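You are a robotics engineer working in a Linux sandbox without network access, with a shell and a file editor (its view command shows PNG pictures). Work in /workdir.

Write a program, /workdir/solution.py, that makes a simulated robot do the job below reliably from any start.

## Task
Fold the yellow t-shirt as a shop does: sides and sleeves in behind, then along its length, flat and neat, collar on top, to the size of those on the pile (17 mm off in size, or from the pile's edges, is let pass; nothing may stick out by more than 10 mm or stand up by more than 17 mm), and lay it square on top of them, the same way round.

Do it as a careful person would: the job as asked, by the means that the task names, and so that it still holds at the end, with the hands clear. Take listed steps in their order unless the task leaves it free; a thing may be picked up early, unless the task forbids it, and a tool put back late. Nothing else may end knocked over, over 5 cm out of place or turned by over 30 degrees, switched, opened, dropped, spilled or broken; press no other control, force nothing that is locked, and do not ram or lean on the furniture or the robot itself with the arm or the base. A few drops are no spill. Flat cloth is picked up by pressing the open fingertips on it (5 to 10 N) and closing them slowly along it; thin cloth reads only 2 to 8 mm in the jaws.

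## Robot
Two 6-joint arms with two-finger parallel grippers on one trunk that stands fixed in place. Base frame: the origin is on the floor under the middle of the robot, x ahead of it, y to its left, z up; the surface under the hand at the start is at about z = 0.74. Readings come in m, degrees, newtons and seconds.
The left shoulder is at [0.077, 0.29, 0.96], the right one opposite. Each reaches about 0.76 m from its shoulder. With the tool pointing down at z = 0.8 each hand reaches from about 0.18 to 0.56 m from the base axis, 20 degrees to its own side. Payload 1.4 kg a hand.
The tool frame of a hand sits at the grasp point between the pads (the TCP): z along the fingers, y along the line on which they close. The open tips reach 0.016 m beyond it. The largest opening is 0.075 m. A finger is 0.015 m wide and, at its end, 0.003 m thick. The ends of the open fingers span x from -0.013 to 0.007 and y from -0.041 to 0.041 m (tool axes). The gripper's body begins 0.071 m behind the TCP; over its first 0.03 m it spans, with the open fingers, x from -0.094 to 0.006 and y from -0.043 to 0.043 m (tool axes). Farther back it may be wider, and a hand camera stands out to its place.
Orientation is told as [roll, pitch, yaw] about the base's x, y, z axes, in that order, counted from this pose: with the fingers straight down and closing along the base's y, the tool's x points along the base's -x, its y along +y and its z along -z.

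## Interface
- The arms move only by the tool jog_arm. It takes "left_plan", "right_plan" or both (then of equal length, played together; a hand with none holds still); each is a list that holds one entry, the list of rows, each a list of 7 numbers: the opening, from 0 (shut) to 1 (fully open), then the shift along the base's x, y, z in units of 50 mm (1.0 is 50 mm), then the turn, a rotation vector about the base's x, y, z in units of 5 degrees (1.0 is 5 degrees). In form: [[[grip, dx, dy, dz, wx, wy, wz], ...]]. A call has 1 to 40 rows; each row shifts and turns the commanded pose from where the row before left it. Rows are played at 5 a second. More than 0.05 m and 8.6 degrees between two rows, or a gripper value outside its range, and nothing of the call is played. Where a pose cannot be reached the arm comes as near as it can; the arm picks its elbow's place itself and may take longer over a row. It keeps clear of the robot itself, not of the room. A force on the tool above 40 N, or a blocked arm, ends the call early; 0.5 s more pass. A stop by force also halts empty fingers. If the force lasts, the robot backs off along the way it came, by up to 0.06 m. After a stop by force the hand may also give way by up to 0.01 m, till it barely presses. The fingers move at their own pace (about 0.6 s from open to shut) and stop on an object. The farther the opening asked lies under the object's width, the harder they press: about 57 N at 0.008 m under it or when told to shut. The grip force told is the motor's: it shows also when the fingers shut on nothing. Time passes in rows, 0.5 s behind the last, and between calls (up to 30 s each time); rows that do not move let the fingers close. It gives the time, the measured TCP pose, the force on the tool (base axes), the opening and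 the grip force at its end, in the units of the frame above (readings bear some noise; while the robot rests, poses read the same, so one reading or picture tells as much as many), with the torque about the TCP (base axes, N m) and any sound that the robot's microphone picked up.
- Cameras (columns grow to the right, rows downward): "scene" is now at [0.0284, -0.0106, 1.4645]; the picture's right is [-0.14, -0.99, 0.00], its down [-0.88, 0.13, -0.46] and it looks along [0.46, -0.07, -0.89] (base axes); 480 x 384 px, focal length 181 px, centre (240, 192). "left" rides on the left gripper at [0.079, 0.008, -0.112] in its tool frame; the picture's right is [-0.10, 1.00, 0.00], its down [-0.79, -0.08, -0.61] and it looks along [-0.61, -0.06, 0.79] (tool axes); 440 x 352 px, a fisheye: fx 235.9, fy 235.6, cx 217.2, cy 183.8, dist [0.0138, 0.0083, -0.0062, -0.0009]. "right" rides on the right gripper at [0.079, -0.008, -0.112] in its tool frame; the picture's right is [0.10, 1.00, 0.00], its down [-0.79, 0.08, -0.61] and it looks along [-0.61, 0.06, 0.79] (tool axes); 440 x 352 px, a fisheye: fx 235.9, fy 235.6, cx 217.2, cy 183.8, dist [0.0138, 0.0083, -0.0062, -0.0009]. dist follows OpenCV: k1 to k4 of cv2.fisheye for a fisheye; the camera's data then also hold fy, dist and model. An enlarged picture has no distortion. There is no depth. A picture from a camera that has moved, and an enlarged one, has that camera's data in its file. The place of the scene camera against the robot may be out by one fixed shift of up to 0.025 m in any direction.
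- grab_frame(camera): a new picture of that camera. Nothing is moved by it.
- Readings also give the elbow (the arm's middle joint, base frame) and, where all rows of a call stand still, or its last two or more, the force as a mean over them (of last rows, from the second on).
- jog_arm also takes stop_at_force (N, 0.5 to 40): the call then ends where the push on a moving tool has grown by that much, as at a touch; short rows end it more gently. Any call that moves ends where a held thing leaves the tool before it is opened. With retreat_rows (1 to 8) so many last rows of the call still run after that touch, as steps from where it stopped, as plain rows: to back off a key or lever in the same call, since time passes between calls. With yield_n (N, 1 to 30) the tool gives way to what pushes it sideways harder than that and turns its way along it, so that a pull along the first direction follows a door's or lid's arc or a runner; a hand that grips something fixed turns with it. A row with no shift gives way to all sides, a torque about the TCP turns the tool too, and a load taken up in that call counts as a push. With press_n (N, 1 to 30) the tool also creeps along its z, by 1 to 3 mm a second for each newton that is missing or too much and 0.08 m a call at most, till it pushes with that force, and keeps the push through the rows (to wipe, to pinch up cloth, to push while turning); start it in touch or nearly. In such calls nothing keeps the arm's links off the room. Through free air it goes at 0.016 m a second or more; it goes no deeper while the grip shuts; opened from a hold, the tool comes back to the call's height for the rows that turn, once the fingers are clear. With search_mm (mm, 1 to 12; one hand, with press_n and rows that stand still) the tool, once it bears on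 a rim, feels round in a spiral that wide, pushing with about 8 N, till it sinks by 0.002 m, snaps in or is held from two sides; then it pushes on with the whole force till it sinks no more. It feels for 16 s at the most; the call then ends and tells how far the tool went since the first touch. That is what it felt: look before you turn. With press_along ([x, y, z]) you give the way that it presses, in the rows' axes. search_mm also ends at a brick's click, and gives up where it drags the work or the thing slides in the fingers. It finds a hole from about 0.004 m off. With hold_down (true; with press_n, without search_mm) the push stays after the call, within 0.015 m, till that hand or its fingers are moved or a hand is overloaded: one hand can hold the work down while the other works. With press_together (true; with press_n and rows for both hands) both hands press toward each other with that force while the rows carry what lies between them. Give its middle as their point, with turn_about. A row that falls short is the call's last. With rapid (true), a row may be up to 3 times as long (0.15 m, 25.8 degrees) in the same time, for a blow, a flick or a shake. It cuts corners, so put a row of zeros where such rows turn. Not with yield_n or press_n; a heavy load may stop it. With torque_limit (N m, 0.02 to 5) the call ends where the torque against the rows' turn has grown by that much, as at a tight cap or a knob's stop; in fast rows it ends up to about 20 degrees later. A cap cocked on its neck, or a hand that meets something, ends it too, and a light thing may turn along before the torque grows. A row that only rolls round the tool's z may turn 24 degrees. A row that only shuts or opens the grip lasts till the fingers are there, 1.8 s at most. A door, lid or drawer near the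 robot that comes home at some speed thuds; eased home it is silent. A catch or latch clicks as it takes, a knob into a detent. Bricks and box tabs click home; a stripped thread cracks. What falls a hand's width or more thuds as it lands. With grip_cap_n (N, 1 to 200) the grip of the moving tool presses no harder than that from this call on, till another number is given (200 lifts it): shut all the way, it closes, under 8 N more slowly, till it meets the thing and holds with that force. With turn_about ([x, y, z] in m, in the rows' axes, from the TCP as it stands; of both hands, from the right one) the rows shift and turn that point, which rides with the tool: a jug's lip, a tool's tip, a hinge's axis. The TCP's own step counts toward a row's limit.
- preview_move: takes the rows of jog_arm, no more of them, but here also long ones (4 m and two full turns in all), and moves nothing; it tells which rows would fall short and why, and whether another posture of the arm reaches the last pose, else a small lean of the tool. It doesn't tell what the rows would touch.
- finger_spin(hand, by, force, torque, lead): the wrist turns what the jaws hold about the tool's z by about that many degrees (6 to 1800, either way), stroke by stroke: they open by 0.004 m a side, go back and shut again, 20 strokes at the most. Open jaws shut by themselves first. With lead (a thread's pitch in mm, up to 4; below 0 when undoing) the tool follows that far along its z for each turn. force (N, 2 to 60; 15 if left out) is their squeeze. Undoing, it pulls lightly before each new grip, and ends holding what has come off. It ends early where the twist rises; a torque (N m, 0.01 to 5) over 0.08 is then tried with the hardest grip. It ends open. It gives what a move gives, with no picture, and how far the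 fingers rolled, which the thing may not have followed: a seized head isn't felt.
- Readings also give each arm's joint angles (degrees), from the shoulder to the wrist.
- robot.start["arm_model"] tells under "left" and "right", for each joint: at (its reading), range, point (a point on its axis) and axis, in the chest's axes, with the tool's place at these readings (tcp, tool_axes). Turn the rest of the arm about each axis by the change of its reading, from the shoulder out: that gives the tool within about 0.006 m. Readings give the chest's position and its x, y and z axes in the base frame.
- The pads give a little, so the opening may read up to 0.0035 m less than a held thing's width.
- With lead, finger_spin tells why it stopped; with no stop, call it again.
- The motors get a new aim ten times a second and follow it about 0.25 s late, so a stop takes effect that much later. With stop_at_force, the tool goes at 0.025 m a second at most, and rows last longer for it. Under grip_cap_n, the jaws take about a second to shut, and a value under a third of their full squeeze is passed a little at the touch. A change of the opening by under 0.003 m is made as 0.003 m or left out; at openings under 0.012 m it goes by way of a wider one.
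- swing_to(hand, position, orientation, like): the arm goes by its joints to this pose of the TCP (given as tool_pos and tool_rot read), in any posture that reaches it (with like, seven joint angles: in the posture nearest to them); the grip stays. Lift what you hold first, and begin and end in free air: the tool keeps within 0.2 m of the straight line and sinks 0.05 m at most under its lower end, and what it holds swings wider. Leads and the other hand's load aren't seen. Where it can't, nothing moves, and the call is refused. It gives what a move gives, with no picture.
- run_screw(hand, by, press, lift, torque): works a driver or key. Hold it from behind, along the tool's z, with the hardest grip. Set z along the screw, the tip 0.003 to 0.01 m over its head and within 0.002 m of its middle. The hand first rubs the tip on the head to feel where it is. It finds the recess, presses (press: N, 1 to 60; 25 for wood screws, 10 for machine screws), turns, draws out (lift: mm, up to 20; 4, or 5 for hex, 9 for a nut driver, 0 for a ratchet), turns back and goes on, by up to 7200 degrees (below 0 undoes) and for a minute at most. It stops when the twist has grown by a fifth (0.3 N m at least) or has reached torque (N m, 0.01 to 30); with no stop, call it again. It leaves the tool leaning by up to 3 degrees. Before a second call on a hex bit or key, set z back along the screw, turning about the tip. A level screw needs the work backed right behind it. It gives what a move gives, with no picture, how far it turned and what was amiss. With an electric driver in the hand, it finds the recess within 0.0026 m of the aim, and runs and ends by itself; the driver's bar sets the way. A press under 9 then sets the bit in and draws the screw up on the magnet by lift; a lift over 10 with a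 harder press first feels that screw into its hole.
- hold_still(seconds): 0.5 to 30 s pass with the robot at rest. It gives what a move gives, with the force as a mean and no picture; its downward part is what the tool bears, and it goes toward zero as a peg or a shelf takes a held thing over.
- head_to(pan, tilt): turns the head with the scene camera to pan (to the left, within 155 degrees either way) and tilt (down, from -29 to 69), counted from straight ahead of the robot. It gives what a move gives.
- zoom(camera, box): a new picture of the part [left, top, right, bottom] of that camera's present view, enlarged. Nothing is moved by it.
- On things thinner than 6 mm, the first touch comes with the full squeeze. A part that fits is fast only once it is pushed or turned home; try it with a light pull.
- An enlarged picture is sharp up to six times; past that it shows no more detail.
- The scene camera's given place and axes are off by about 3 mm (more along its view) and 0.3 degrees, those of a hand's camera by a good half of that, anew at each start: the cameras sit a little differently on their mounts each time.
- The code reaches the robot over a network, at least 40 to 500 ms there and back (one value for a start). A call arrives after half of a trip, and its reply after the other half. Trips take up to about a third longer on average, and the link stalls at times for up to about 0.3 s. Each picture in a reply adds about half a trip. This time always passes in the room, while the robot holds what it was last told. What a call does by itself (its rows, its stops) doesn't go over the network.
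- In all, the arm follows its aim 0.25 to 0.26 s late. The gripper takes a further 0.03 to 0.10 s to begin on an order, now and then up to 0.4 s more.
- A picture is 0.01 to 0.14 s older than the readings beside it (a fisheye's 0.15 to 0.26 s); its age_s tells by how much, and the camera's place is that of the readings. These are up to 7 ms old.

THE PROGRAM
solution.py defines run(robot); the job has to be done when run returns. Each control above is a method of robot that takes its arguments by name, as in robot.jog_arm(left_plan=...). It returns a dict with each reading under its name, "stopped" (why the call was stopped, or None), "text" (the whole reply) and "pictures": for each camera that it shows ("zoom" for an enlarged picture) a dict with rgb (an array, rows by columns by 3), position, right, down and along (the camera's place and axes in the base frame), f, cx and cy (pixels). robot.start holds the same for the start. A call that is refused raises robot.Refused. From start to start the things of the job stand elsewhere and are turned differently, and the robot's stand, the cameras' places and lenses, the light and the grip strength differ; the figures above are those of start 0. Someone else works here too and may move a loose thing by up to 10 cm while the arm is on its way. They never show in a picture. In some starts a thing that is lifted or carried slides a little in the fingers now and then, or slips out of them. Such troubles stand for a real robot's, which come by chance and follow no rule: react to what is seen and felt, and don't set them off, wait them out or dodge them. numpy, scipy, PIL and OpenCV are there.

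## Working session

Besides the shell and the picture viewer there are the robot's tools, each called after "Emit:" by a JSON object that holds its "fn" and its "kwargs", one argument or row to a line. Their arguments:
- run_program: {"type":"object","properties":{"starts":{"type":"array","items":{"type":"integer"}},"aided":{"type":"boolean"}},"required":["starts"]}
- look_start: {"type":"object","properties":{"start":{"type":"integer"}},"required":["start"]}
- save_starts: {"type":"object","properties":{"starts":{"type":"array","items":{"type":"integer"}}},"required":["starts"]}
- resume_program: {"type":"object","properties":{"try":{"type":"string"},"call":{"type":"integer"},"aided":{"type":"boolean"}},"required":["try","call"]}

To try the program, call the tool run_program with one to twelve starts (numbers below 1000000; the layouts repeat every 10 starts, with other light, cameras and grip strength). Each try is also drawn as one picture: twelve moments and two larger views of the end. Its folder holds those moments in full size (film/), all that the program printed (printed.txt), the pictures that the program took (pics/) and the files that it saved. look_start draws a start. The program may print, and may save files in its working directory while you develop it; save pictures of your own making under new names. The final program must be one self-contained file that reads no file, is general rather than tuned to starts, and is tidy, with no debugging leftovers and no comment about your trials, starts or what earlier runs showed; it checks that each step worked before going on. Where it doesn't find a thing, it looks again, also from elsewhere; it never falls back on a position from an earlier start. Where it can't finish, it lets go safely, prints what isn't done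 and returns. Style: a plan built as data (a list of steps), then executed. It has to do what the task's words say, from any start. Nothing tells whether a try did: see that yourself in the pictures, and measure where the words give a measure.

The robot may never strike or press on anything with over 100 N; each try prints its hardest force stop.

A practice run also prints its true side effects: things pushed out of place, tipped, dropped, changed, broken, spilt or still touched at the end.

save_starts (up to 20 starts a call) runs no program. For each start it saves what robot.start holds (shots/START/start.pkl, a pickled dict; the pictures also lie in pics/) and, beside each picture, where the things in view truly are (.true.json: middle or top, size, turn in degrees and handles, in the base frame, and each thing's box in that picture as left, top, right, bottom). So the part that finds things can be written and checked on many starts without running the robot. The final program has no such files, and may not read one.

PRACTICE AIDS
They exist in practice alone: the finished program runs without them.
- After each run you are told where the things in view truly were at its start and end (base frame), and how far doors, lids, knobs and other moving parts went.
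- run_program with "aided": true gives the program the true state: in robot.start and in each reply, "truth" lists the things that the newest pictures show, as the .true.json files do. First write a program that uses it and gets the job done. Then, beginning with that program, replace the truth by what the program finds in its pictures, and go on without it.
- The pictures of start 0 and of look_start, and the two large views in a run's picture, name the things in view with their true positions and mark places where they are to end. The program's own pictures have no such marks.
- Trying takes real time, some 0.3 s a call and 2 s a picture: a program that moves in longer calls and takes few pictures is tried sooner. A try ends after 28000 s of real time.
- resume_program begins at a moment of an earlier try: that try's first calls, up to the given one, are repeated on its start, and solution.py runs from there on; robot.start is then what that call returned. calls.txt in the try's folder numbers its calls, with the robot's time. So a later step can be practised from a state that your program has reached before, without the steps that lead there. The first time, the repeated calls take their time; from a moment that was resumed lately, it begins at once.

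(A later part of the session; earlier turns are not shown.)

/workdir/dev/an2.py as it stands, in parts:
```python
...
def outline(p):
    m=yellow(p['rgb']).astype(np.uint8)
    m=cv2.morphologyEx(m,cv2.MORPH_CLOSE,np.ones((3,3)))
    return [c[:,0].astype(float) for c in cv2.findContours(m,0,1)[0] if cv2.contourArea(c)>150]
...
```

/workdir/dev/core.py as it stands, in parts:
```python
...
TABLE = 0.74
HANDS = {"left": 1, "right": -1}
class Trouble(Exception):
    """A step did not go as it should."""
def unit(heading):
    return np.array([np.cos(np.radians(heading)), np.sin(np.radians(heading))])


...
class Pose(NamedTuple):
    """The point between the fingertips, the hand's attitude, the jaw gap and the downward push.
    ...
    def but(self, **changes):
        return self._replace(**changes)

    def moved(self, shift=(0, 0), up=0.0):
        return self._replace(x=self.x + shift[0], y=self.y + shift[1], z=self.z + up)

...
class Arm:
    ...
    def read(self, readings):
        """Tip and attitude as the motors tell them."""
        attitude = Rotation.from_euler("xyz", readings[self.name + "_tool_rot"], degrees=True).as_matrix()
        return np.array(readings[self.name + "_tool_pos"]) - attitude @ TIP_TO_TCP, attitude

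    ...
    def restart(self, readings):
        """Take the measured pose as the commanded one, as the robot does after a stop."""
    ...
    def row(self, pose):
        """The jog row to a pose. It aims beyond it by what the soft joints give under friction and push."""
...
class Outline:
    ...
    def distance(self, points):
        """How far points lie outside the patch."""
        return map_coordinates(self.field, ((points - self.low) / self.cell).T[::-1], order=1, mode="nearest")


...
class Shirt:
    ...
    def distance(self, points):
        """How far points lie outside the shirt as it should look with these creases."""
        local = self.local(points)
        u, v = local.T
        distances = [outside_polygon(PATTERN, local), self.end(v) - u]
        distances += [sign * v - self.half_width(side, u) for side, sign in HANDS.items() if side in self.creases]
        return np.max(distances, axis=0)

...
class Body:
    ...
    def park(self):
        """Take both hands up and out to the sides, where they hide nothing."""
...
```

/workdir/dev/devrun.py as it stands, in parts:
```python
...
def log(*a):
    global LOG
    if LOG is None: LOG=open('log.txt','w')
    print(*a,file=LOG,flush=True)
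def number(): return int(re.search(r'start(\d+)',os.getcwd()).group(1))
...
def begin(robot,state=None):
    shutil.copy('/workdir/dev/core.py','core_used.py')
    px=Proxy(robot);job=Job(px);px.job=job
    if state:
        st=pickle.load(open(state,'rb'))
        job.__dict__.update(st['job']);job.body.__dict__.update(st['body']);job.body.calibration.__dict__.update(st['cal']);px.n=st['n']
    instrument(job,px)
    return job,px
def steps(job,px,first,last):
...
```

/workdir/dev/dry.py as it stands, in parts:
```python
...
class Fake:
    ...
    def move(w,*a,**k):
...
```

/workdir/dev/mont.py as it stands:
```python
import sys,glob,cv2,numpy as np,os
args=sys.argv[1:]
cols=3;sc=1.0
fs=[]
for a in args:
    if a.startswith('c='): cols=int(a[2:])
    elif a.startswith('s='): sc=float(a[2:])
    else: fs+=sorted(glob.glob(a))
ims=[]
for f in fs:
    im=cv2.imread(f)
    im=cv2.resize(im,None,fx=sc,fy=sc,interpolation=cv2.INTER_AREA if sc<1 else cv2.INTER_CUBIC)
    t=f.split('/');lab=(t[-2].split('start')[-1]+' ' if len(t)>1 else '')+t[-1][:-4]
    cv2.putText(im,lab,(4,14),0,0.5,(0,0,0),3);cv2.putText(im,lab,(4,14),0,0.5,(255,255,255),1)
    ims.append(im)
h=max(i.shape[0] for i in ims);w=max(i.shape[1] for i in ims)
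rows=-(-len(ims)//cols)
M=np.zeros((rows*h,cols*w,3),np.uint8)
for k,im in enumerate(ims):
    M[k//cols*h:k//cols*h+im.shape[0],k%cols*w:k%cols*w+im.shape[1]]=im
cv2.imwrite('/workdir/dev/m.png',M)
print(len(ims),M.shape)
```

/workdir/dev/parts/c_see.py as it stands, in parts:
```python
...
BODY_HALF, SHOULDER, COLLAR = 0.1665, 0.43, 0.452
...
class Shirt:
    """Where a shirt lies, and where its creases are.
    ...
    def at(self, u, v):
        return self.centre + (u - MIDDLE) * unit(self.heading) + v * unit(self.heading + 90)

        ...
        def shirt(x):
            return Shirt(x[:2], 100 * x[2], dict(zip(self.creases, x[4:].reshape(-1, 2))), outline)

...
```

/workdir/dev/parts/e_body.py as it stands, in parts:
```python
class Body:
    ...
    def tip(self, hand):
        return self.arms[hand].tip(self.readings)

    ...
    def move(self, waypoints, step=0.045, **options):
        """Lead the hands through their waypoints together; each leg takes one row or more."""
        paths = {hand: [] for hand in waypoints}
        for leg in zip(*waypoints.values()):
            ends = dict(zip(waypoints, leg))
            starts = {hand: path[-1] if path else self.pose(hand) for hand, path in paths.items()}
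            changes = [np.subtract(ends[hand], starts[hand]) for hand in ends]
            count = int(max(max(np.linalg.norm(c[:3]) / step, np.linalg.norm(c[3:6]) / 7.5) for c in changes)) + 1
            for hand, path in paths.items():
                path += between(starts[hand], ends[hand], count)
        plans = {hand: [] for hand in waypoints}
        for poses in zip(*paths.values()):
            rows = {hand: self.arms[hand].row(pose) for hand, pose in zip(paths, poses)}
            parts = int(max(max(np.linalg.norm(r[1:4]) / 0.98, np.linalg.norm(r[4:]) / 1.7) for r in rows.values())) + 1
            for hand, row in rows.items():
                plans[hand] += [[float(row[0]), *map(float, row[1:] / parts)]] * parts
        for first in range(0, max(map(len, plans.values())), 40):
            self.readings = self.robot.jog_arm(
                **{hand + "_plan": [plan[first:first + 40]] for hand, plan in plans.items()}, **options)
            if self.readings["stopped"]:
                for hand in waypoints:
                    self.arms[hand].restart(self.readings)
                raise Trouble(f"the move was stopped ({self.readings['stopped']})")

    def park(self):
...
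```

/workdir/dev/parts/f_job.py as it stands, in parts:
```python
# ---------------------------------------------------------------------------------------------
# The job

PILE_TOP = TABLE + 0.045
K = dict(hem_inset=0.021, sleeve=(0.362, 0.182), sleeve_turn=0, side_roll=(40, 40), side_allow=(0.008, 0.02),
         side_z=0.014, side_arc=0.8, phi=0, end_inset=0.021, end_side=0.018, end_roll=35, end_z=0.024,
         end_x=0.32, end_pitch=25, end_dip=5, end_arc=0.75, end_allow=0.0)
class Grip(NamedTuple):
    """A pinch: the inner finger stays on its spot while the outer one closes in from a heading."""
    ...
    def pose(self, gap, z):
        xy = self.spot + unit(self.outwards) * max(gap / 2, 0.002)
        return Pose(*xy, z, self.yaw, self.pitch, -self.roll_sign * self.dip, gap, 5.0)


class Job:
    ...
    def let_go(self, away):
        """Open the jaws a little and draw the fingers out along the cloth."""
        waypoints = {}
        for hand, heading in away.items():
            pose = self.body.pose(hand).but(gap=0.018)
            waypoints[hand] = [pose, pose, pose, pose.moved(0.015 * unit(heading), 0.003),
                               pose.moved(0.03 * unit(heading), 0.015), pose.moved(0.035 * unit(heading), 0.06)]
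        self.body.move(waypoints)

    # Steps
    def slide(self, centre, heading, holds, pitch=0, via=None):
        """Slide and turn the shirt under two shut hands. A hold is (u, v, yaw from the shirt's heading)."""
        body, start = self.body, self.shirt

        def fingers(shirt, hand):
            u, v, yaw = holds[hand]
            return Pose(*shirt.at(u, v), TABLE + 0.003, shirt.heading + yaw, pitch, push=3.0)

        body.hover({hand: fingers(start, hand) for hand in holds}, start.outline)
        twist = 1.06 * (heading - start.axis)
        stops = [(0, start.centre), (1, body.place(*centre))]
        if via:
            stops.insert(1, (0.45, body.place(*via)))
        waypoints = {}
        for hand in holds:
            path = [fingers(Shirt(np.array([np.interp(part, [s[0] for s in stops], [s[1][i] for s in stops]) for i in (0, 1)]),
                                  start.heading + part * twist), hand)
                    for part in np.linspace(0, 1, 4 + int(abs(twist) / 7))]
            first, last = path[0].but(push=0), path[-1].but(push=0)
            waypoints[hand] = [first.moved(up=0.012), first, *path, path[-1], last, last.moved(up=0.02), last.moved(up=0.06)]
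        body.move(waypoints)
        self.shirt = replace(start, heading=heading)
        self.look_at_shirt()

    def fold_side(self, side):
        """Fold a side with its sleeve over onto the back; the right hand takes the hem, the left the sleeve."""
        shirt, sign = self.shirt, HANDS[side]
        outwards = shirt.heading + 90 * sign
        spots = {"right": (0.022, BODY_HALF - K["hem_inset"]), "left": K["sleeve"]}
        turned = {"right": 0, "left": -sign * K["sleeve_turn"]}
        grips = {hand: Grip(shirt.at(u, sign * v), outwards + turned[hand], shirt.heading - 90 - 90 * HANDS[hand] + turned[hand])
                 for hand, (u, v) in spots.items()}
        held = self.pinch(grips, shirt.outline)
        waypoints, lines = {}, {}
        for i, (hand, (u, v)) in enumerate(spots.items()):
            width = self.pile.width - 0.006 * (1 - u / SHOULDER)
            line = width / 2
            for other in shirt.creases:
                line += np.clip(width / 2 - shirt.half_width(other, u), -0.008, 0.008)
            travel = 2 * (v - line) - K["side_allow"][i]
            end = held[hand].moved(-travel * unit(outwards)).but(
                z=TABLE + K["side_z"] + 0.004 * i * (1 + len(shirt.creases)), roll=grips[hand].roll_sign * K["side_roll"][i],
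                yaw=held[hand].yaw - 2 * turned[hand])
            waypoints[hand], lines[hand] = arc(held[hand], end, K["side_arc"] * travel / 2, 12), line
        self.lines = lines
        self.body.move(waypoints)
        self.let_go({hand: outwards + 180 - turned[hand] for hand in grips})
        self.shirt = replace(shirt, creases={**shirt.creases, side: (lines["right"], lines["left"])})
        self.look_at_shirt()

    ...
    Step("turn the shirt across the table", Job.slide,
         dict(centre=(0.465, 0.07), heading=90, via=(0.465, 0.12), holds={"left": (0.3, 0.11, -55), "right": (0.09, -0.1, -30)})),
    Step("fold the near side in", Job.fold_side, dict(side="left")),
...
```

```bash
cd /workdir; cut -c1-210 runs/010_start104/log.txt; for s in 4 204; do grep -A12 '## 2' runs/010_start$s/log.txt | cut -c1-200; done; python dev/mont.py 'runs/010_start4/s2*.png' 'runs/010_start104/s2*.png' 'runs/010_start204/s2*.png' c=3
```

```text
{'hem_inset': 0.017, 'sleeve': (0.325, 0.22), 'sleeve_turn': 0, 'side_roll': (40, 40), 'side_allow': (0.008, 0.02), 'side_z': 0.014, 'side_arc': 0.8, 'phi': 30, 'end_inset': 0.021, 'end_side': 0.018, 'end_roll'
## 0 find the shirt and the pile
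    6 shirt c=[501.4  -4.9] h=7.8 ax=7.8  W=333 L=452 res=0.6 out=2.6 in=-1.8 top 0.748
    8 pile c=[ 361.5 -396.7] h=-7.8 ax=-6.9 left=[70.6 89.9] right=[86.1 91.6] end=[230.3 228.5] W=176 L=223 res=1.5 out=5.5 in=-9.3 top 0.748
== state 0 saved at call 8
## 1 turn the shirt across the table
    9 hover      t=11 w=17 l p=[560 114 773] o=[-47   0   0] err=[-0.8 -0.4 -1.3] F=[ 6.8 -3.   1. ] op=0.0 gf=44
    9 hover      t=11 w=17 r p=[ 380 -122  773] o=[-22   0   0] err=[-0.2 -1.2 -2.1] F=[1.4 0.2 2.5] op=0.0 gf=44
   10 sight l True [1.  0.5] innov [ 6.2 -1.6  1.  -0.7 -0.8  1.1] sd [3.8 2.9 3.2 1.1 1.  0.8]
   11 sight r True [1. 4.] innov [  5.1 -20.5   0.6  -2.5  -0.7   0.6] sd [1.2 1.8 3.3 1.6 1.3 0.8]
   12 slide      t=17 w=67 l p=[354 125 803] o=[40  0  0] err=[ 0.4 -2.   2.1] F=[-0.7  0.7 -3. ] op=0.0 gf=44
   12 slide      t=17 w=67 r p=[581 -66 803] o=[65  0  0] err=[-2.8 -2.4 -4.5] F=[ 8.7  4.2 -1.6] op=0.0 gf=43
   15 shirt c=[469.5  55.2] h=92.9 ax=92.9  W=333 L=452 res=2.4 out=5.5 in=-12.5 top 0.748
== state 1 saved at call 15
## 2 fold the near side in
   16 hover      t=26 w=81 l p=[222 142 772] o=[-87   0   0] err=[-3.5 -1.8 -1.3] F=[-0.4 -0.3  3.4] op=45.0 gf=0
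   16 hover      t=26 w=81 r p=[ 308 -157  772] o=[93  0  0] err=[-4.1  2.5 -2.9] F=[1.8 0.  2.9] op=45.0 gf=0
   17 sight r True [1.  3.1] innov [ 2.6 -6.2 -2.4 -0.7  0.8 -0.6] sd [1.2 1.3 2.7 1.4 0.9 0.6]
   18 sight l True [1.  0.5] innov [ 2.1 -1.4  0.1  0.1 -0.1  0.5] sd [1.5 1.2 2.5 0.9 1.  0.5]
   19 pinch      t=28 w=88 l p=[243 143 742] o=[-87   0   0] err=[-20.   -2.6  26.7] F=[ 0.6 -0.8  1.2] op=45.0 gf=0
   19 pinch      t=28 w=88 r p=[ 328 -156  742] o=[93  0  0] err=[-24.4  -2.5   9.1] F=[ 1.3 -0.5  2. ] op=45.0 gf=0
      ["left hand out of reach, approached as far as the arm can: row 1 (row 1: the arm would meet the robot's body; short by 0.017 m and 1.0 degrees)"]
   20 fold_side  t=28 w=92 l p=[468 153 758] o=[-87   0 -40] err=[-245.   -11.6    9.9] F=[-0.1 -0.6  0.7] op=0.0 gf=44
   20 fold_side  t=28 w=92 r p=[ 424 -153  754] o=[93  0 40] err=[-139.3   -4.8   18.3] F=[ 4.9  3.3 -2.5] op=0.0 gf=44
      ["left hand out of reach, approached as far as the arm can: row 1 (row 1: the arm would meet the robot's body; short by 0.04 m and 1.0 degrees)"]
   21 let_go     t=32 w=96 l p=[503 154 818] o=[-87   0 -40] err=[-242.9   -6.2   12.9] F=[-0.3  0.3 -2.9] op=18.0 gf=0
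   21 let_go     t=32 w=96 r p=[ 459 -151  814] o=[93  0 40] err=[-143.1   -9.8   25.4] F=[ 3.2  3.2 -1.8] op=18.0 gf=0
      ["left hand out of reach, approached as far as the arm can: row 8 (row 8: the arm would meet the robot's body; short by 0.015 m and 3.0 degrees)"]
   24 shirt c=[468.3  54.1] h=92.7 ax=92.7 left=[154.9 288.3] W=391 L=452 res=3.1 out=4.6 in=-21.8 top 0.748
== state 2 saved at call 24
## 3 draw the shirt nearer
   25 hover      t=37 w=106 l p=[553 162 773] o=[-87   0   0] err=[-257.1  -38.9  100.4] F=[ 0.4  0.2 -0.3] op=0.0 gf=45
   25 hover      t=37 w=106 r p=[566 -97 773] o=[93  0  0] err=[-190.8  -15.7  113.8] F=[-4.6 -5.  -1.6] op=0.0 gf=44
      ['left hand out of reach, approached as far as the arm can: row 6 (row 6: the arm would meet the other arm; short by 0.035 m and 6.0 degrees)', 'right hand out of reach, approached as far as the arm can: 
   26 sight l True [1.  0.4] innov [ 1.3  0.7 -0.4  0.3 -0.3  0.3] sd [2.2 2.1 2.8 0.8 0.8 0.6]
   27 sight r True [1.  0.3] innov [-1.4  0.   0.6  0.2  0.4 -0. ] sd [2.3 2.3 3.3 0.9 0.8 0.6]
   28 slide      t=40 w=114 l p=[452 152 803] o=[-90   0   0] err=[-253.2  -42.5  113.7] F=[ 0.5  1.  -4.8] op=0.0 gf=44
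   28 slide      t=40 w=114 r p=[ 451 -108  803] o=[90  0  0] err=[-187.9  -11.1  124.8] F=[ 2.5  0.5 -3. ] op=0.0 gf=44
      ['right hand out of reach, approached as far as the arm can: row 2 (row 2: joint 4 at its end (1 is at the shoulder); short by 0.006 m and 0.0 degrees)']
   37 shirt c=[365.5 179.8] h=151.5 ax=151.5 left=[154.9 288.3] W=391 L=452 res=35.4 out=89.9 in=-55.3 top 0.748
== state 3 saved at call 37
## 4 fold the far side in
TROUBLE the right hand cannot reach [0.6 0.2 0.9]
## 2 fold the near side in
   16 hover      t=27 w=83 l p=[254 200 772] o=[-87   0   0] err=[-2.4 -1.2 -1. ] F=[ 0.  -0.2  4.1] op=44.9 gf=0
   16 hover      t=27 w=83 r p=[ 309 -137  772] o=[93  0  0] err=[-3.4  4.5 -1. ] F=[2.  0.  4.7] op=44.9 gf=0
   17 sight r True [1.  2.7] innov [ 2.7 -5.2 -2.3 -0.6  0.4 -0.4] sd [1.1 1.2 2.6 1.3 0.9 0.5]
   18 sight l True [1.  1.4] innov [ 1.8  2.1  2.   0.2 -0.5  0.3] sd [1.5 1.3 1.5 0.7 0.9 0.5]
   19 pinch      t=30 w=119 l p=[274 201 742] o=[-87   0   0] err=[-7.   1.5  3.3] F=[-4.6  0.8 10.6] op=2.9 gf=58
   19 pinch      t=30 w=119 r p=[ 330 -136  742] o=[93  0  0] err=[-8.7 -1.9 -2.2] F=[-5.1 -2.   6.3] op=0.0 gf=21
TROUBLE the right hand caught no cloth
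## 2 fold the near side in
   16 hover      t=24 w=79 l p=[270 186 772] o=[-87   0   0] err=[-5.2 -2.  -2.2] F=[-0.5 -0.9  4.1] op=45.0 gf=0
   16 hover      t=24 w=79 r p=[ 317 -160  772] o=[93  0  0] err=[-3.   3.4 -3.6] F=[-1.8 -1.2  2.4] op=45.0 gf=0
   17 sight r True [1.  4.4] innov [ 0.3 -7.5 -2.8 -0.5  1.4 -1.3] sd [1.6 1.2 2.7 1.4 0.9 0.6]
   18 sight l True [1.  3.4] innov [ 5.5  0.8  2.2  1.  -1.2  0.2] sd [1.5 1.3 1.4 0.8 0.9 0.5]
   19 pinch      t=27 w=115 l p=[290 187 742] o=[-87   0   0] err=[-7.8  1.7  2.1] F=[-4.7 -0.6  8.6] op=3.0 gf=58
   19 pinch      t=27 w=115 r p=[ 337 -159  742] o=[93  0  0] err=[-4.9 -3.  -0.8] F=[-5.8 -1.3  5.6] op=0.0 gf=45
TROUBLE the right hand caught no cloth
9 (1152, 1440, 3)
```

View /workdir/dev/m.png

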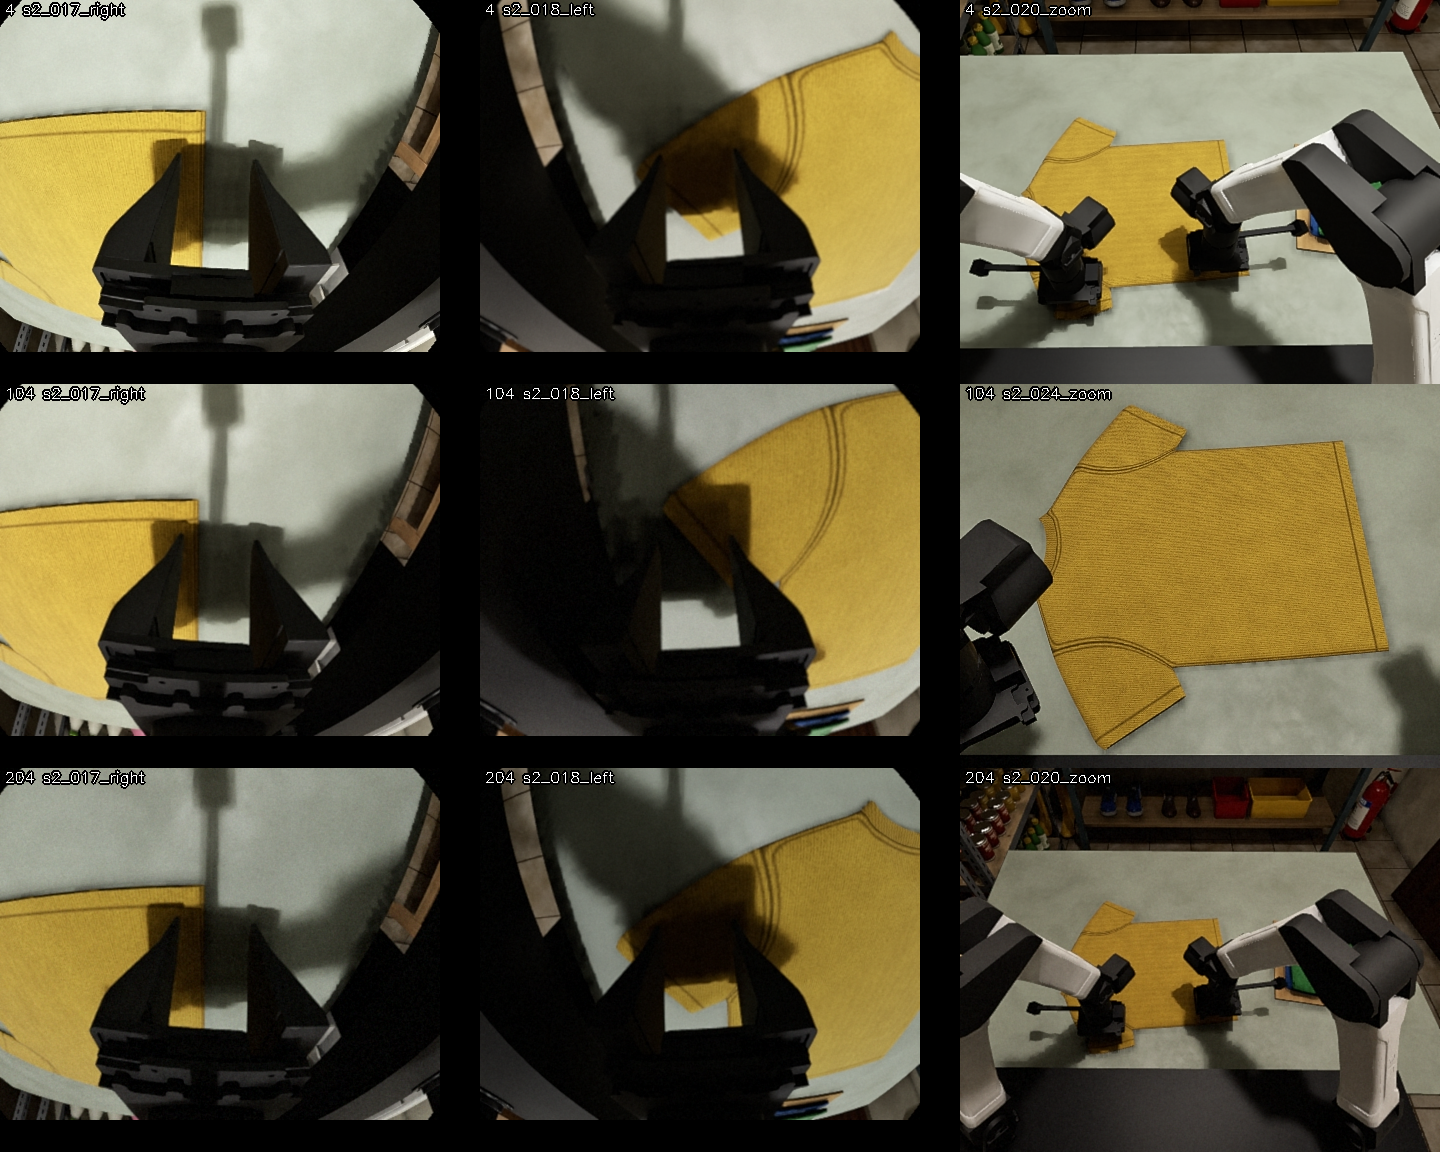

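```bash
cd /workdir; cat > dev/fitview.py <<'E'
# fitview.py run_dir:state ... : ortho of the last outline with the fitted model
import sys,glob,pickle;sys.path.insert(0,'/workdir/dev')
from core import *
o=dict(c=3,s=1.0,w=.6,h=.6,k=0,m=1);ims=[]
for a in sys.argv[1:]:
    if a[1]=='=': o[a[0]]=float(a[2:]);continue
    for f in sorted(glob.glob(a)):
        st=pickle.load(open(f,'rb'));S=st['job']['pile' if o['k'] else 'shirt'];O=S.outline
        c=(O.points.min(0)+O.points.max(0))/2;r=.001/o['s']
        X,Y=np.meshgrid(np.arange(c[0]+o['h']/2,c[0]-o['h']/2,-r),np.arange(c[1]+o['w']/2,c[1]-o['w']/2,-r),indexing='ij')
        im=cv2.remap(O.rgb,((X-O.low[0])/O.cell).astype('f4'),((Y-O.low[1])/O.cell).astype('f4'),cv2.INTER_CUBIC)[...,::-1].copy()
        if o['m']:
            d=S.distance(np.c_[X[::2,::2].ravel(),Y[::2,::2].ravel()]).reshape(X[::2,::2].shape)
            im[::2,::2][np.abs(d)<r]=(0,0,255)
        t=f.split('/');lab=t[-2].split('start')[-1]+' '+t[-1][:-4]
        cv2.putText(im,lab,(4,16),0,0.55,(0,0,0),3);cv2.putText(im,lab,(4,16),0,0.55,(255,255,255),1);ims.append(im)
cols=int(o['c']);h=max(i.shape[0] for i in ims);w=max(i.shape[1] for i in ims)
M=np.zeros((-(-len(ims)//cols)*h,cols*w,3),np.uint8)
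for k,im in enumerate(ims): M[k//cols*h:k//cols*h+im.shape[0],k%cols*w:k%cols*w+im.shape[1]]=im
cv2.imwrite('/workdir/dev/m.png',M);print(M.shape)
E
python dev/fitview.py 'runs/010*/state_1.pkl' k=1 s=2 w=.3 h=.3 'runs/010*/state_0.pkl'; grep -h ' shirt c\| pile c' runs/010*/log.txt
```

```text
(1202, 1803, 3)
    6 shirt c=[501.4  -4.9] h=7.8 ax=7.8  W=333 L=452 res=0.6 out=2.6 in=-1.8 top 0.748
    8 pile c=[ 361.5 -396.7] h=-7.8 ax=-6.9 left=[70.6 89.9] right=[86.1 91.6] end=[230.3 228.5] W=176 L=223 res=1.5 out=5.5 in=-9.3 top 0.748
   15 shirt c=[469.5  55.2] h=92.9 ax=92.9  W=333 L=452 res=2.4 out=5.5 in=-12.5 top 0.748
   24 shirt c=[468.3  54.1] h=92.7 ax=92.7 left=[154.9 288.3] W=391 L=452 res=3.1 out=4.6 in=-21.8 top 0.748
   37 shirt c=[365.5 179.8] h=151.5 ax=151.5 left=[154.9 288.3] W=391 L=452 res=35.4 out=89.9 in=-55.3 top 0.748
    6 shirt c=[505.6  -3.9] h=7.4 ax=7.4  W=333 L=452 res=0.6 out=2.9 in=-2.0 top 0.748
    8 pile c=[ 363.2 -395. ] h=-8.3 ax=-7.2 left=[69.5 90.5] right=[86.4 91.1] end=[229.7 227.7] W=176 L=223 res=1.5 out=5.3 in=-9.8 top 0.748
   15 shirt c=[469.8  52.5] h=93.0 ax=93.0  W=333 L=452 res=2.8 out=6.7 in=-14.3 top 0.748
    6 shirt c=[488.6  22.9] h=8.2 ax=8.2  W=333 L=452 res=0.6 out=2.4 in=-2.5 top 0.748
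    8 pile c=[ 354. -372.] h=-7.1 ax=-6.5 left=[72.5 89.8] right=[85.4 93. ] end=[228.7 227.1] W=178 L=224 res=1.4 out=4.3 in=-9.3 top 0.748
   15 shirt c=[465.5  76.1] h=93.3 ax=93.3  W=333 L=452 res=2.3 out=3.7 in=-10.8 top 0.748
```

View /workdir/dev/m.png

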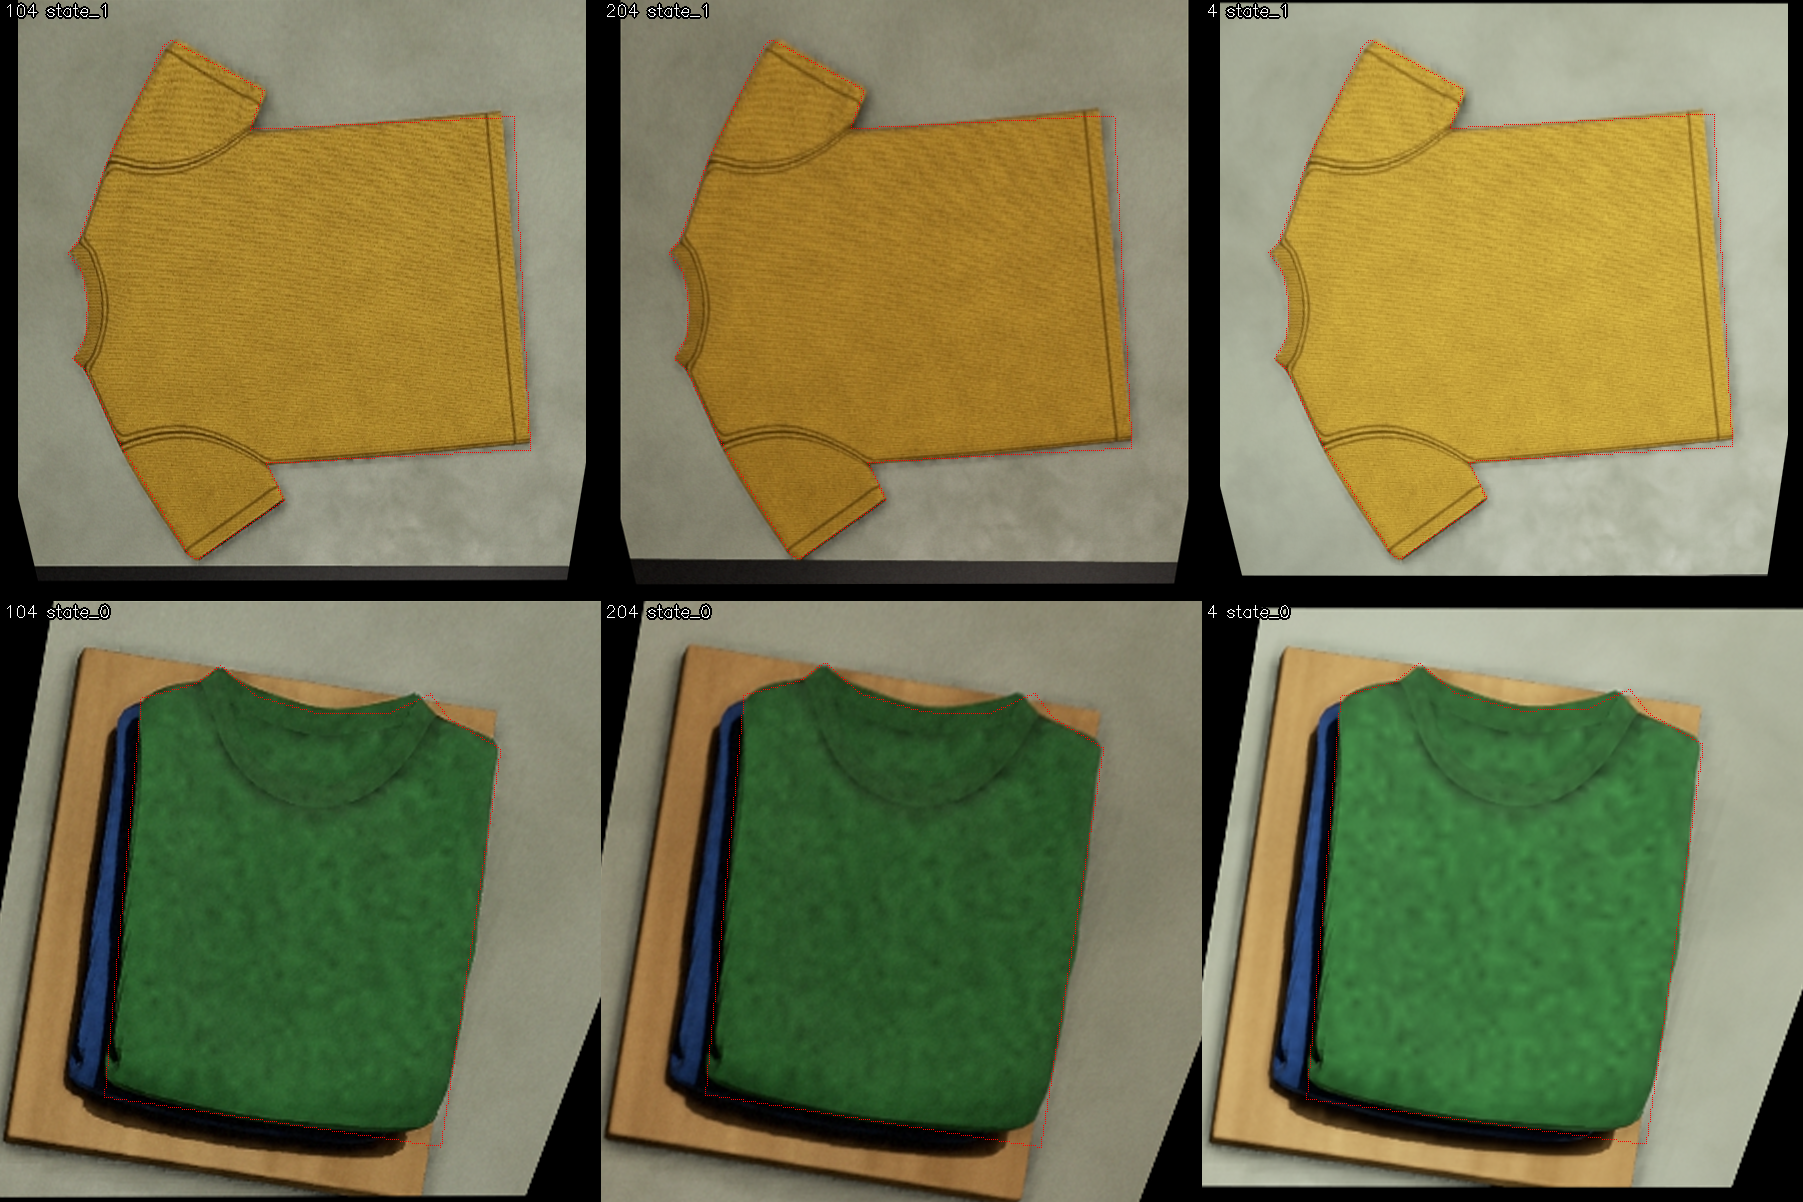

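```bash
cd /workdir; cat > solution.py <<'E'
import sys; sys.path.insert(0,'/workdir/dev')
from devrun import *
def prev(job,robot,W):
    A={h:copy.deepcopy(job.body.arms[h]) for h in W}
    P={h+'_plan':[[A[h].row(p).tolist() for p in W[h]]] for h in W}
    r=robot.preview_move(**P)
    return r['text']
def run(robot):
    job,px=begin(robot);b=job.body
    b.park()
    first=True
    for yaw,pitch,roll,z,y,gap in [(-90,0,0,.745,.2,.045),(-90,0,0,.745,.2,0),(-90,0,0,.78,.2,.045),(-90,0,0,.81,.2,.045),(-90,15,0,.745,.2,.045),(-90,0,-15,.745,.2,.045),(-90,0,20,.755,.2,0),(-90,0,40,.755,.2,0),
        (-90,25,0,.765,.08,0),(-90,25,20,.765,.08,0),(-90,25,35,.765,.08,0),(-90,25,50,.765,.08,0),(-120,25,35,.765,.08,0),(-90,25,35,.81,-.1,0),(-90,25,50,.81,-.1,0),(0,0,0,.745,0,0),(0,15,0,.745,0,0)]:
        xs=np.arange(.38,.195,-.005)
        W=[Pose(.38,.3,.9),Pose(.38,y,.88,yaw,pitch,roll,gap)]+[Pose(x,y,z,yaw,pitch,roll,gap) for x in xs]
        t=prev(job,robot,{'left':W})
        if first: log(t);first=False
        m=re.search(r'rows? (\d+)',t)
        log(yaw,pitch,roll,z,y,gap,'->',round(xs[max(0,int(m.group(1))-3)],3) if m else None,[l for l in t.split('\n') if 'row' in l][:1])
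    for yaw,pitch,roll,z,x,gap in [(-90,0,0,.745,.45,.045),(-90,10,0,.745,.45,.045),(-90,20,0,.745,.45,.045),(-90,25,0,.745,.45,.045),(-90,30,0,.745,.45,.045),(-90,20,35,.77,.35,0),(-90,20,0,.9,.45,0),(-60,25,0,.745,.5,.045),(-120,25,35,.77,.35,0)]:
        ys=np.arange(.14,.03,-.003)
        W={h:[Pose(.38,.3*s,.9),Pose(x,.17*s,.88,yaw*s,pitch,roll*s,gap)]+[Pose(x,y*s,z,yaw*s,pitch,roll*s,gap) for y in ys] for h,s in HANDS.items()}
        t=prev(job,robot,W)
        m=re.search(r'rows? (\d+)',t)
        log(yaw,pitch,roll,z,x,gap,'-> sep',round(2*ys[max(0,int(m.group(1))-3)],3) if m else None,[l for l in t.split('\n') if 'row' in l][:1])
E
```

```text
(no output)
```

Emit:
{"fn": "run_program", "kwargs": {
  "starts": [4],
  "aided": true
}}

```text
start 4: the program ran to its end; ended at 10 s after 27 calls; force stops 0; side effects: none; picture: runs/011_start4/film.png
truly, at the start (base frame, m): yellow t-shirt middle [0.497, 0.01, 0.742], its own corners (two of the hem, then the upper outer ends) [[0.29, -0.186, 0.742], [0.245, 0.144, 0.742], [0.577, 0.275, 0.743], [0.645, -0.225, 0.743]], the middle of its top edge [0.698, 0.037, 0.742], 100% lying open; folded green t-shirt middle [0.469, -0.4, 0.78], turned -98.0 degrees; folded blue t-shirt middle [0.479, -0.404, 0.759], turned -100.0 degrees
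truly, at the end (base frame, m): yellow t-shirt middle [0.497, 0.01, 0.742], its own corners (two of the hem, then the upper outer ends) [[0.29, -0.186, 0.742], [0.245, 0.144, 0.742], [0.577, 0.275, 0.743], [0.645, -0.225, 0.743]], the middle of its top edge [0.698, 0.037, 0.742], 100% lying open; folded green t-shirt middle [0.469, -0.4, 0.78], turned -98.0 degrees; folded blue t-shirt middle [0.479, -0.404, 0.759], turned -100.0 degrees; linen board middle [0.475, -0.396, 0.744], turned -99.0 degrees
```

```bash
cd /workdir; cut -c1-260 runs/011_start4/log.txt
```

```text
left hand would fall short: row 39 (row 39: the arm would meet the robot's body; short by 0.007 m and 0.0 degrees; no clear posture reaches the last pose from here; it does with the tool turned by [0.0, 15.0, 0.0] degrees about the base axes)
-90 0 0 0.745 0.2 0.045 -> 0.2 ["left hand would fall short: row 39 (row 39: the arm would meet the robot's body; short by 0.007 m and 0.0 degrees; no clear posture reaches the last pose from here; it does with the tool turned by [0.0, 15.0, 0.0] degrees about
-90 0 0 0.745 0.2 0 -> 0.2 ["left hand would fall short: row 39 (row 39: the arm would meet the robot's body; short by 0.007 m and 0.0 degrees; no clear posture reaches the last pose from here; it does with the tool turned by [0.0, 15.0, 0.0] degrees about the
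-90 0 0 0.78 0.2 0.045 -> None ['every row is in reach']
-90 0 0 0.81 0.2 0.045 -> None ['every row is in reach']
-90 15 0 0.745 0.2 0.045 -> 0.2 ["left hand would fall short: row 39 (row 39: the arm would meet the robot's body; short by 0.008 m and 0.0 degrees; no clear posture reaches the last pose from here; it does with the tool turned by [0.0, 14.0, -4.0] degrees abo
-90 0 -15 0.745 0.2 0.045 -> None ['every row is in reach']
-90 0 20 0.755 0.2 0 -> 0.235 ["left hand would fall short: row 32, 33, 34, 35, 36, 37, 38, 39 (row 32: the arm would meet the robot's body; short by 0.007 m and 0.0 degrees; no clear posture reaches the last pose from here)"]
-90 0 40 0.755 0.2 0 -> 0.28 ["left hand would fall short: row 23, 24, 25, 26, 27, 28, 29, 30, 31, 32, 33, 34, 35, 36, 37, 38, 39 (row 23: the arm would meet the robot's body; short by 0.008 m and 0.0 degrees; no clear posture reaches the last pose from here)"
-90 25 0 0.765 0.08 0 -> None ['every row is in reach']
-90 25 20 0.765 0.08 0 -> 0.235 ["left hand would fall short: row 32, 33, 34, 35, 36, 37, 38, 39 (row 32: the arm would meet the robot's body; short by 0.006 m and 0.0 degrees; no clear posture reaches the last pose from here; it does with the tool turned by [
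-90 25 35 0.765 0.08 0 -> 0.265 ["left hand would fall short: row 26, 27, 28, 29, 30, 31, 32, 33, 34, 35, 36, 37, 38, 39 (row 26: the arm would meet the robot's body; short by 0.007 m and 0.0 degrees; no clear posture reaches the last pose from here)"]
-90 25 50 0.765 0.08 0 -> 0.31 ["left hand would fall short: row 17, 18, 19, 20, 21, 22, 23, 24, 25, 26, 27, 28, 29, 30, 31, 32, 33, 34, 35, 36, 37, 38, 39 (row 17: the arm would meet the robot's body; short by 0.005 m and 0.0 degrees; no clear posture reaches
-120 25 35 0.765 0.08 0 -> 0.27 ["left hand would fall short: row 25, 26, 27, 28, 29, 30, 31, 32, 33, 34, 35, 36, 37, 38, 39 (row 25: the arm would meet the robot's body; short by 0.006 m and 0.0 degrees; no clear posture reaches the last pose from here)"]
-90 25 35 0.81 -0.1 0 -> 0.235 ["left hand would fall short: row 32, 33, 34, 35, 36, 37, 38, 39 (row 32: the arm would meet the robot's body; short by 0.007 m and 0.0 degrees; no clear posture reaches the last pose from here; it does with the tool turned by [7
-90 25 50 0.81 -0.1 0 -> 0.28 ["left hand would fall short: row 23, 24, 25, 26, 27, 28, 29, 30, 31, 32, 33, 34, 35, 36, 37, 38, 39 (row 23: the arm would meet the robot's body; short by 0.006 m and 0.0 degrees; no clear posture reaches the last pose from here)
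0 0 0 0.745 0 0 -> None ['every row is in reach']
0 15 0 0.745 0 0 -> 0.295 ["left hand would fall short: row 20, 21, 22, 23, 24, 25, 26, 27, 28, 29, 30, 31, 32, 33, 34, 35, 36, 37, 38, 39 (row 20: the arm would meet the robot's body; short by 0.004 m and 0.0 degrees; no clear posture reaches the last pose fr
-90 0 0 0.745 0.45 0.045 -> sep None ['every row is in reach']
-90 10 0 0.745 0.45 0.045 -> sep None ['every row is in reach']
-90 20 0 0.745 0.45 0.045 -> sep None ['every row is in reach']
-90 25 0 0.745 0.45 0.045 -> sep None ['every row is in reach']
-90 30 0 0.745 0.45 0.045 -> sep None ['every row is in reach']
-90 20 35 0.77 0.35 0 -> sep None ['every row is in reach']
-90 20 0 0.9 0.45 0 -> sep None ['every row is in reach']
-60 25 0 0.745 0.5 0.045 -> sep None ['every row is in reach']
-120 25 35 0.77 0.35 0 -> sep None ['every row is in reach']
```

```bash
cd /workdir/dev/parts; python - <<'E'
s=open('e_body.py').read()
s=s.replace('''            if self.readings["stopped"]:
                for hand in waypoints:
                    self.arms[hand].restart(self.readings)
                raise Trouble(f"the move was stopped ({self.readings['stopped']})")
''','''            stop = self.readings["stopped"] or "out of reach" in self.readings["text"] and "out of reach"
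            if stop:
                for hand in waypoints:
                    self.arms[hand].restart(self.readings)
                raise Trouble(f"a move ended early ({stop})")
''')
open('e_body.py','w').write(s)
s=open('c_see.py').read()
s=s.replace('''

# ---------------------------------------------------------------------------------------------
# The shirts
''','''
    def inset(self, point, heading, depth):
        """A point moved along a heading so that the edge lies that deep ahead of it."""
        ways = np.arange(-0.02, depth + 0.03, 0.0005)
        beyond = np.flatnonzero(self.distance(point + ways[:, None] * unit(heading)) > 0)
        return point + (ways[beyond[0]] - depth) * unit(heading) if len(beyond) else point


# ---------------------------------------------------------------------------------------------
# The shirts
''')
open('c_see.py','w').write(s)
s=open('f_job.py').read()
old=s[s.index('        twist = 1.06'):s.index('        body.move(waypoints)\n        self.shirt = replace(start')]
new='''        goal, twist = body.place(*centre), heading - start.axis
        lag = K["lag"] * np.clip(twist / 30, -1, 1)
        stops = [start, Shirt(goal, start.heading + twist + lag), Shirt(goal, start.heading + twist)]
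        if via:
            stops.insert(1, Shirt(body.place(*via), start.heading + 0.45 * twist))
        states = [start]
        for a, b in zip(stops, stops[1:]):
            count = 1 + int(max(np.linalg.norm(b.centre - a.centre) / 0.025, abs(b.heading - a.heading) / 6.5))
            states += map(Shirt, np.linspace(a.centre, b.centre, count + 1)[1:], np.linspace(a.heading, b.heading, count + 1)[1:])
        waypoints = {}
        for hand in holds:
            path = [fingers(state, hand) for state in states]
            first, last = path[0].but(push=0), path[-1].but(push=0)
            waypoints[hand] = [first.moved(up=0.012), first, *path, path[-1], last, last.moved(up=0.02), last.moved(up=0.06)]
'''
s=s.replace(old,new)
s=s.replace('''        grips = {hand: Grip(shirt.at(u, sign * v), outwards + turned[hand], shirt.heading - 90 - 90 * HANDS[hand] + turned[hand])
                 for hand, (u, v) in spots.items()}
''','''        places = {hand: shirt.at(u, sign * v) for hand, (u, v) in spots.items()}
        places["right"] = shirt.outline.inset(places["right"], shirt.heading + 180, K["hem_u"])
        places["right"] = shirt.outline.inset(places["right"], outwards, K["hem_inset"])
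        grips = {hand: Grip(place, outwards + turned[hand], shirt.heading - 90 - 90 * HANDS[hand] + turned[hand], gap=K["gap"][hand])
                 for hand, place in places.items()}
''').replace('(0.022, BODY_HALF','(K["hem_u"], BODY_HALF')
s=s.replace("K = dict(hem_inset=0.021,","K = dict(lag=5, hem_u=0.022, gap=dict(left=0.045, right=0.045), push=5.0, hem_inset=0.03,")
s=s.replace("self.dip, gap, 5.0)","self.dip, gap, K['push'])")
s=s.replace("centre=(0.465, 0.07)","centre=(0.47, 0.07)")
open('f_job.py','w').write(s)
E
cat > /workdir/solution.py <<'E'
import sys; sys.path.insert(0,'/workdir/dev')
from devrun import *
V={0:dict(hem_inset=.03),
   1:dict(hem_inset=.025,lag=8),
   2:dict(hem_inset=.02,lag=8,push=8,sleeve=(0.37,0.17)),
   3:dict(hem_inset=.036,lag=11,side_roll=(0,0)),
   4:dict(hem_inset=.036,lag=3,gap=dict(left=.03,right=.03),sleeve=(0.365,0.19)),
   5:dict(hem_inset=.03,lag=0,hem_u=.012,gap=dict(left=.04,right=.04),sleeve=(0.328,0.212))}
def run(robot):
    K.update(V[number()//100]);log(K)
    job,px=begin(robot)
    def close(tag,hands=HANDS):
        t=px.tag;px.tag=t+tag
        for h in hands: px.zoom(camera=h,box=[130,90,330,250])
        px.tag=t
    def pinch(grips,outline,z=TABLE+.002,old=job.pinch):
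        try: r=old(grips,outline,z)
        except Trouble as e:
            log('no cloth?');r={hand: Pose(*job.body.tip(hand)[:2], z + 0.002, *job.body.pose(hand)[3:6]) for hand in grips}
        close('a');return r
    job.pinch=pinch
    def let_go(*a,old=job.let_go):
        close('b');old(*a)
    job.let_go=let_go
    steps(job,px,0,3)
E
cd /workdir; python dev/dry.py '[4]' | tail -8
```

```text
Traceback (most recent call last):
  File "/workdir/dev/dry.py", line 69, in <module>
    job.body.park()
    ~~~~~~~~~~~~~^^
  File "/workdir/dev/core.py", line 506, in park
    self.move(waypoints)
    ~~~~~~~~~^^^^^^^^^^^
  File "/workdir/dev/dry.py", line 54, in move
    old(w,*a,**k);A=job.body.arms;M={}
    ~~~^^^^^^^^^^
  File "/workdir/dev/core.py", line 492, in move
    stop = self.readings["stopped"] or "out of reach" in self.readings["text"] and "out of reach"
                                                         ~~~~~~~~~~~~~^^^^^^^^
KeyError: 'text'
```

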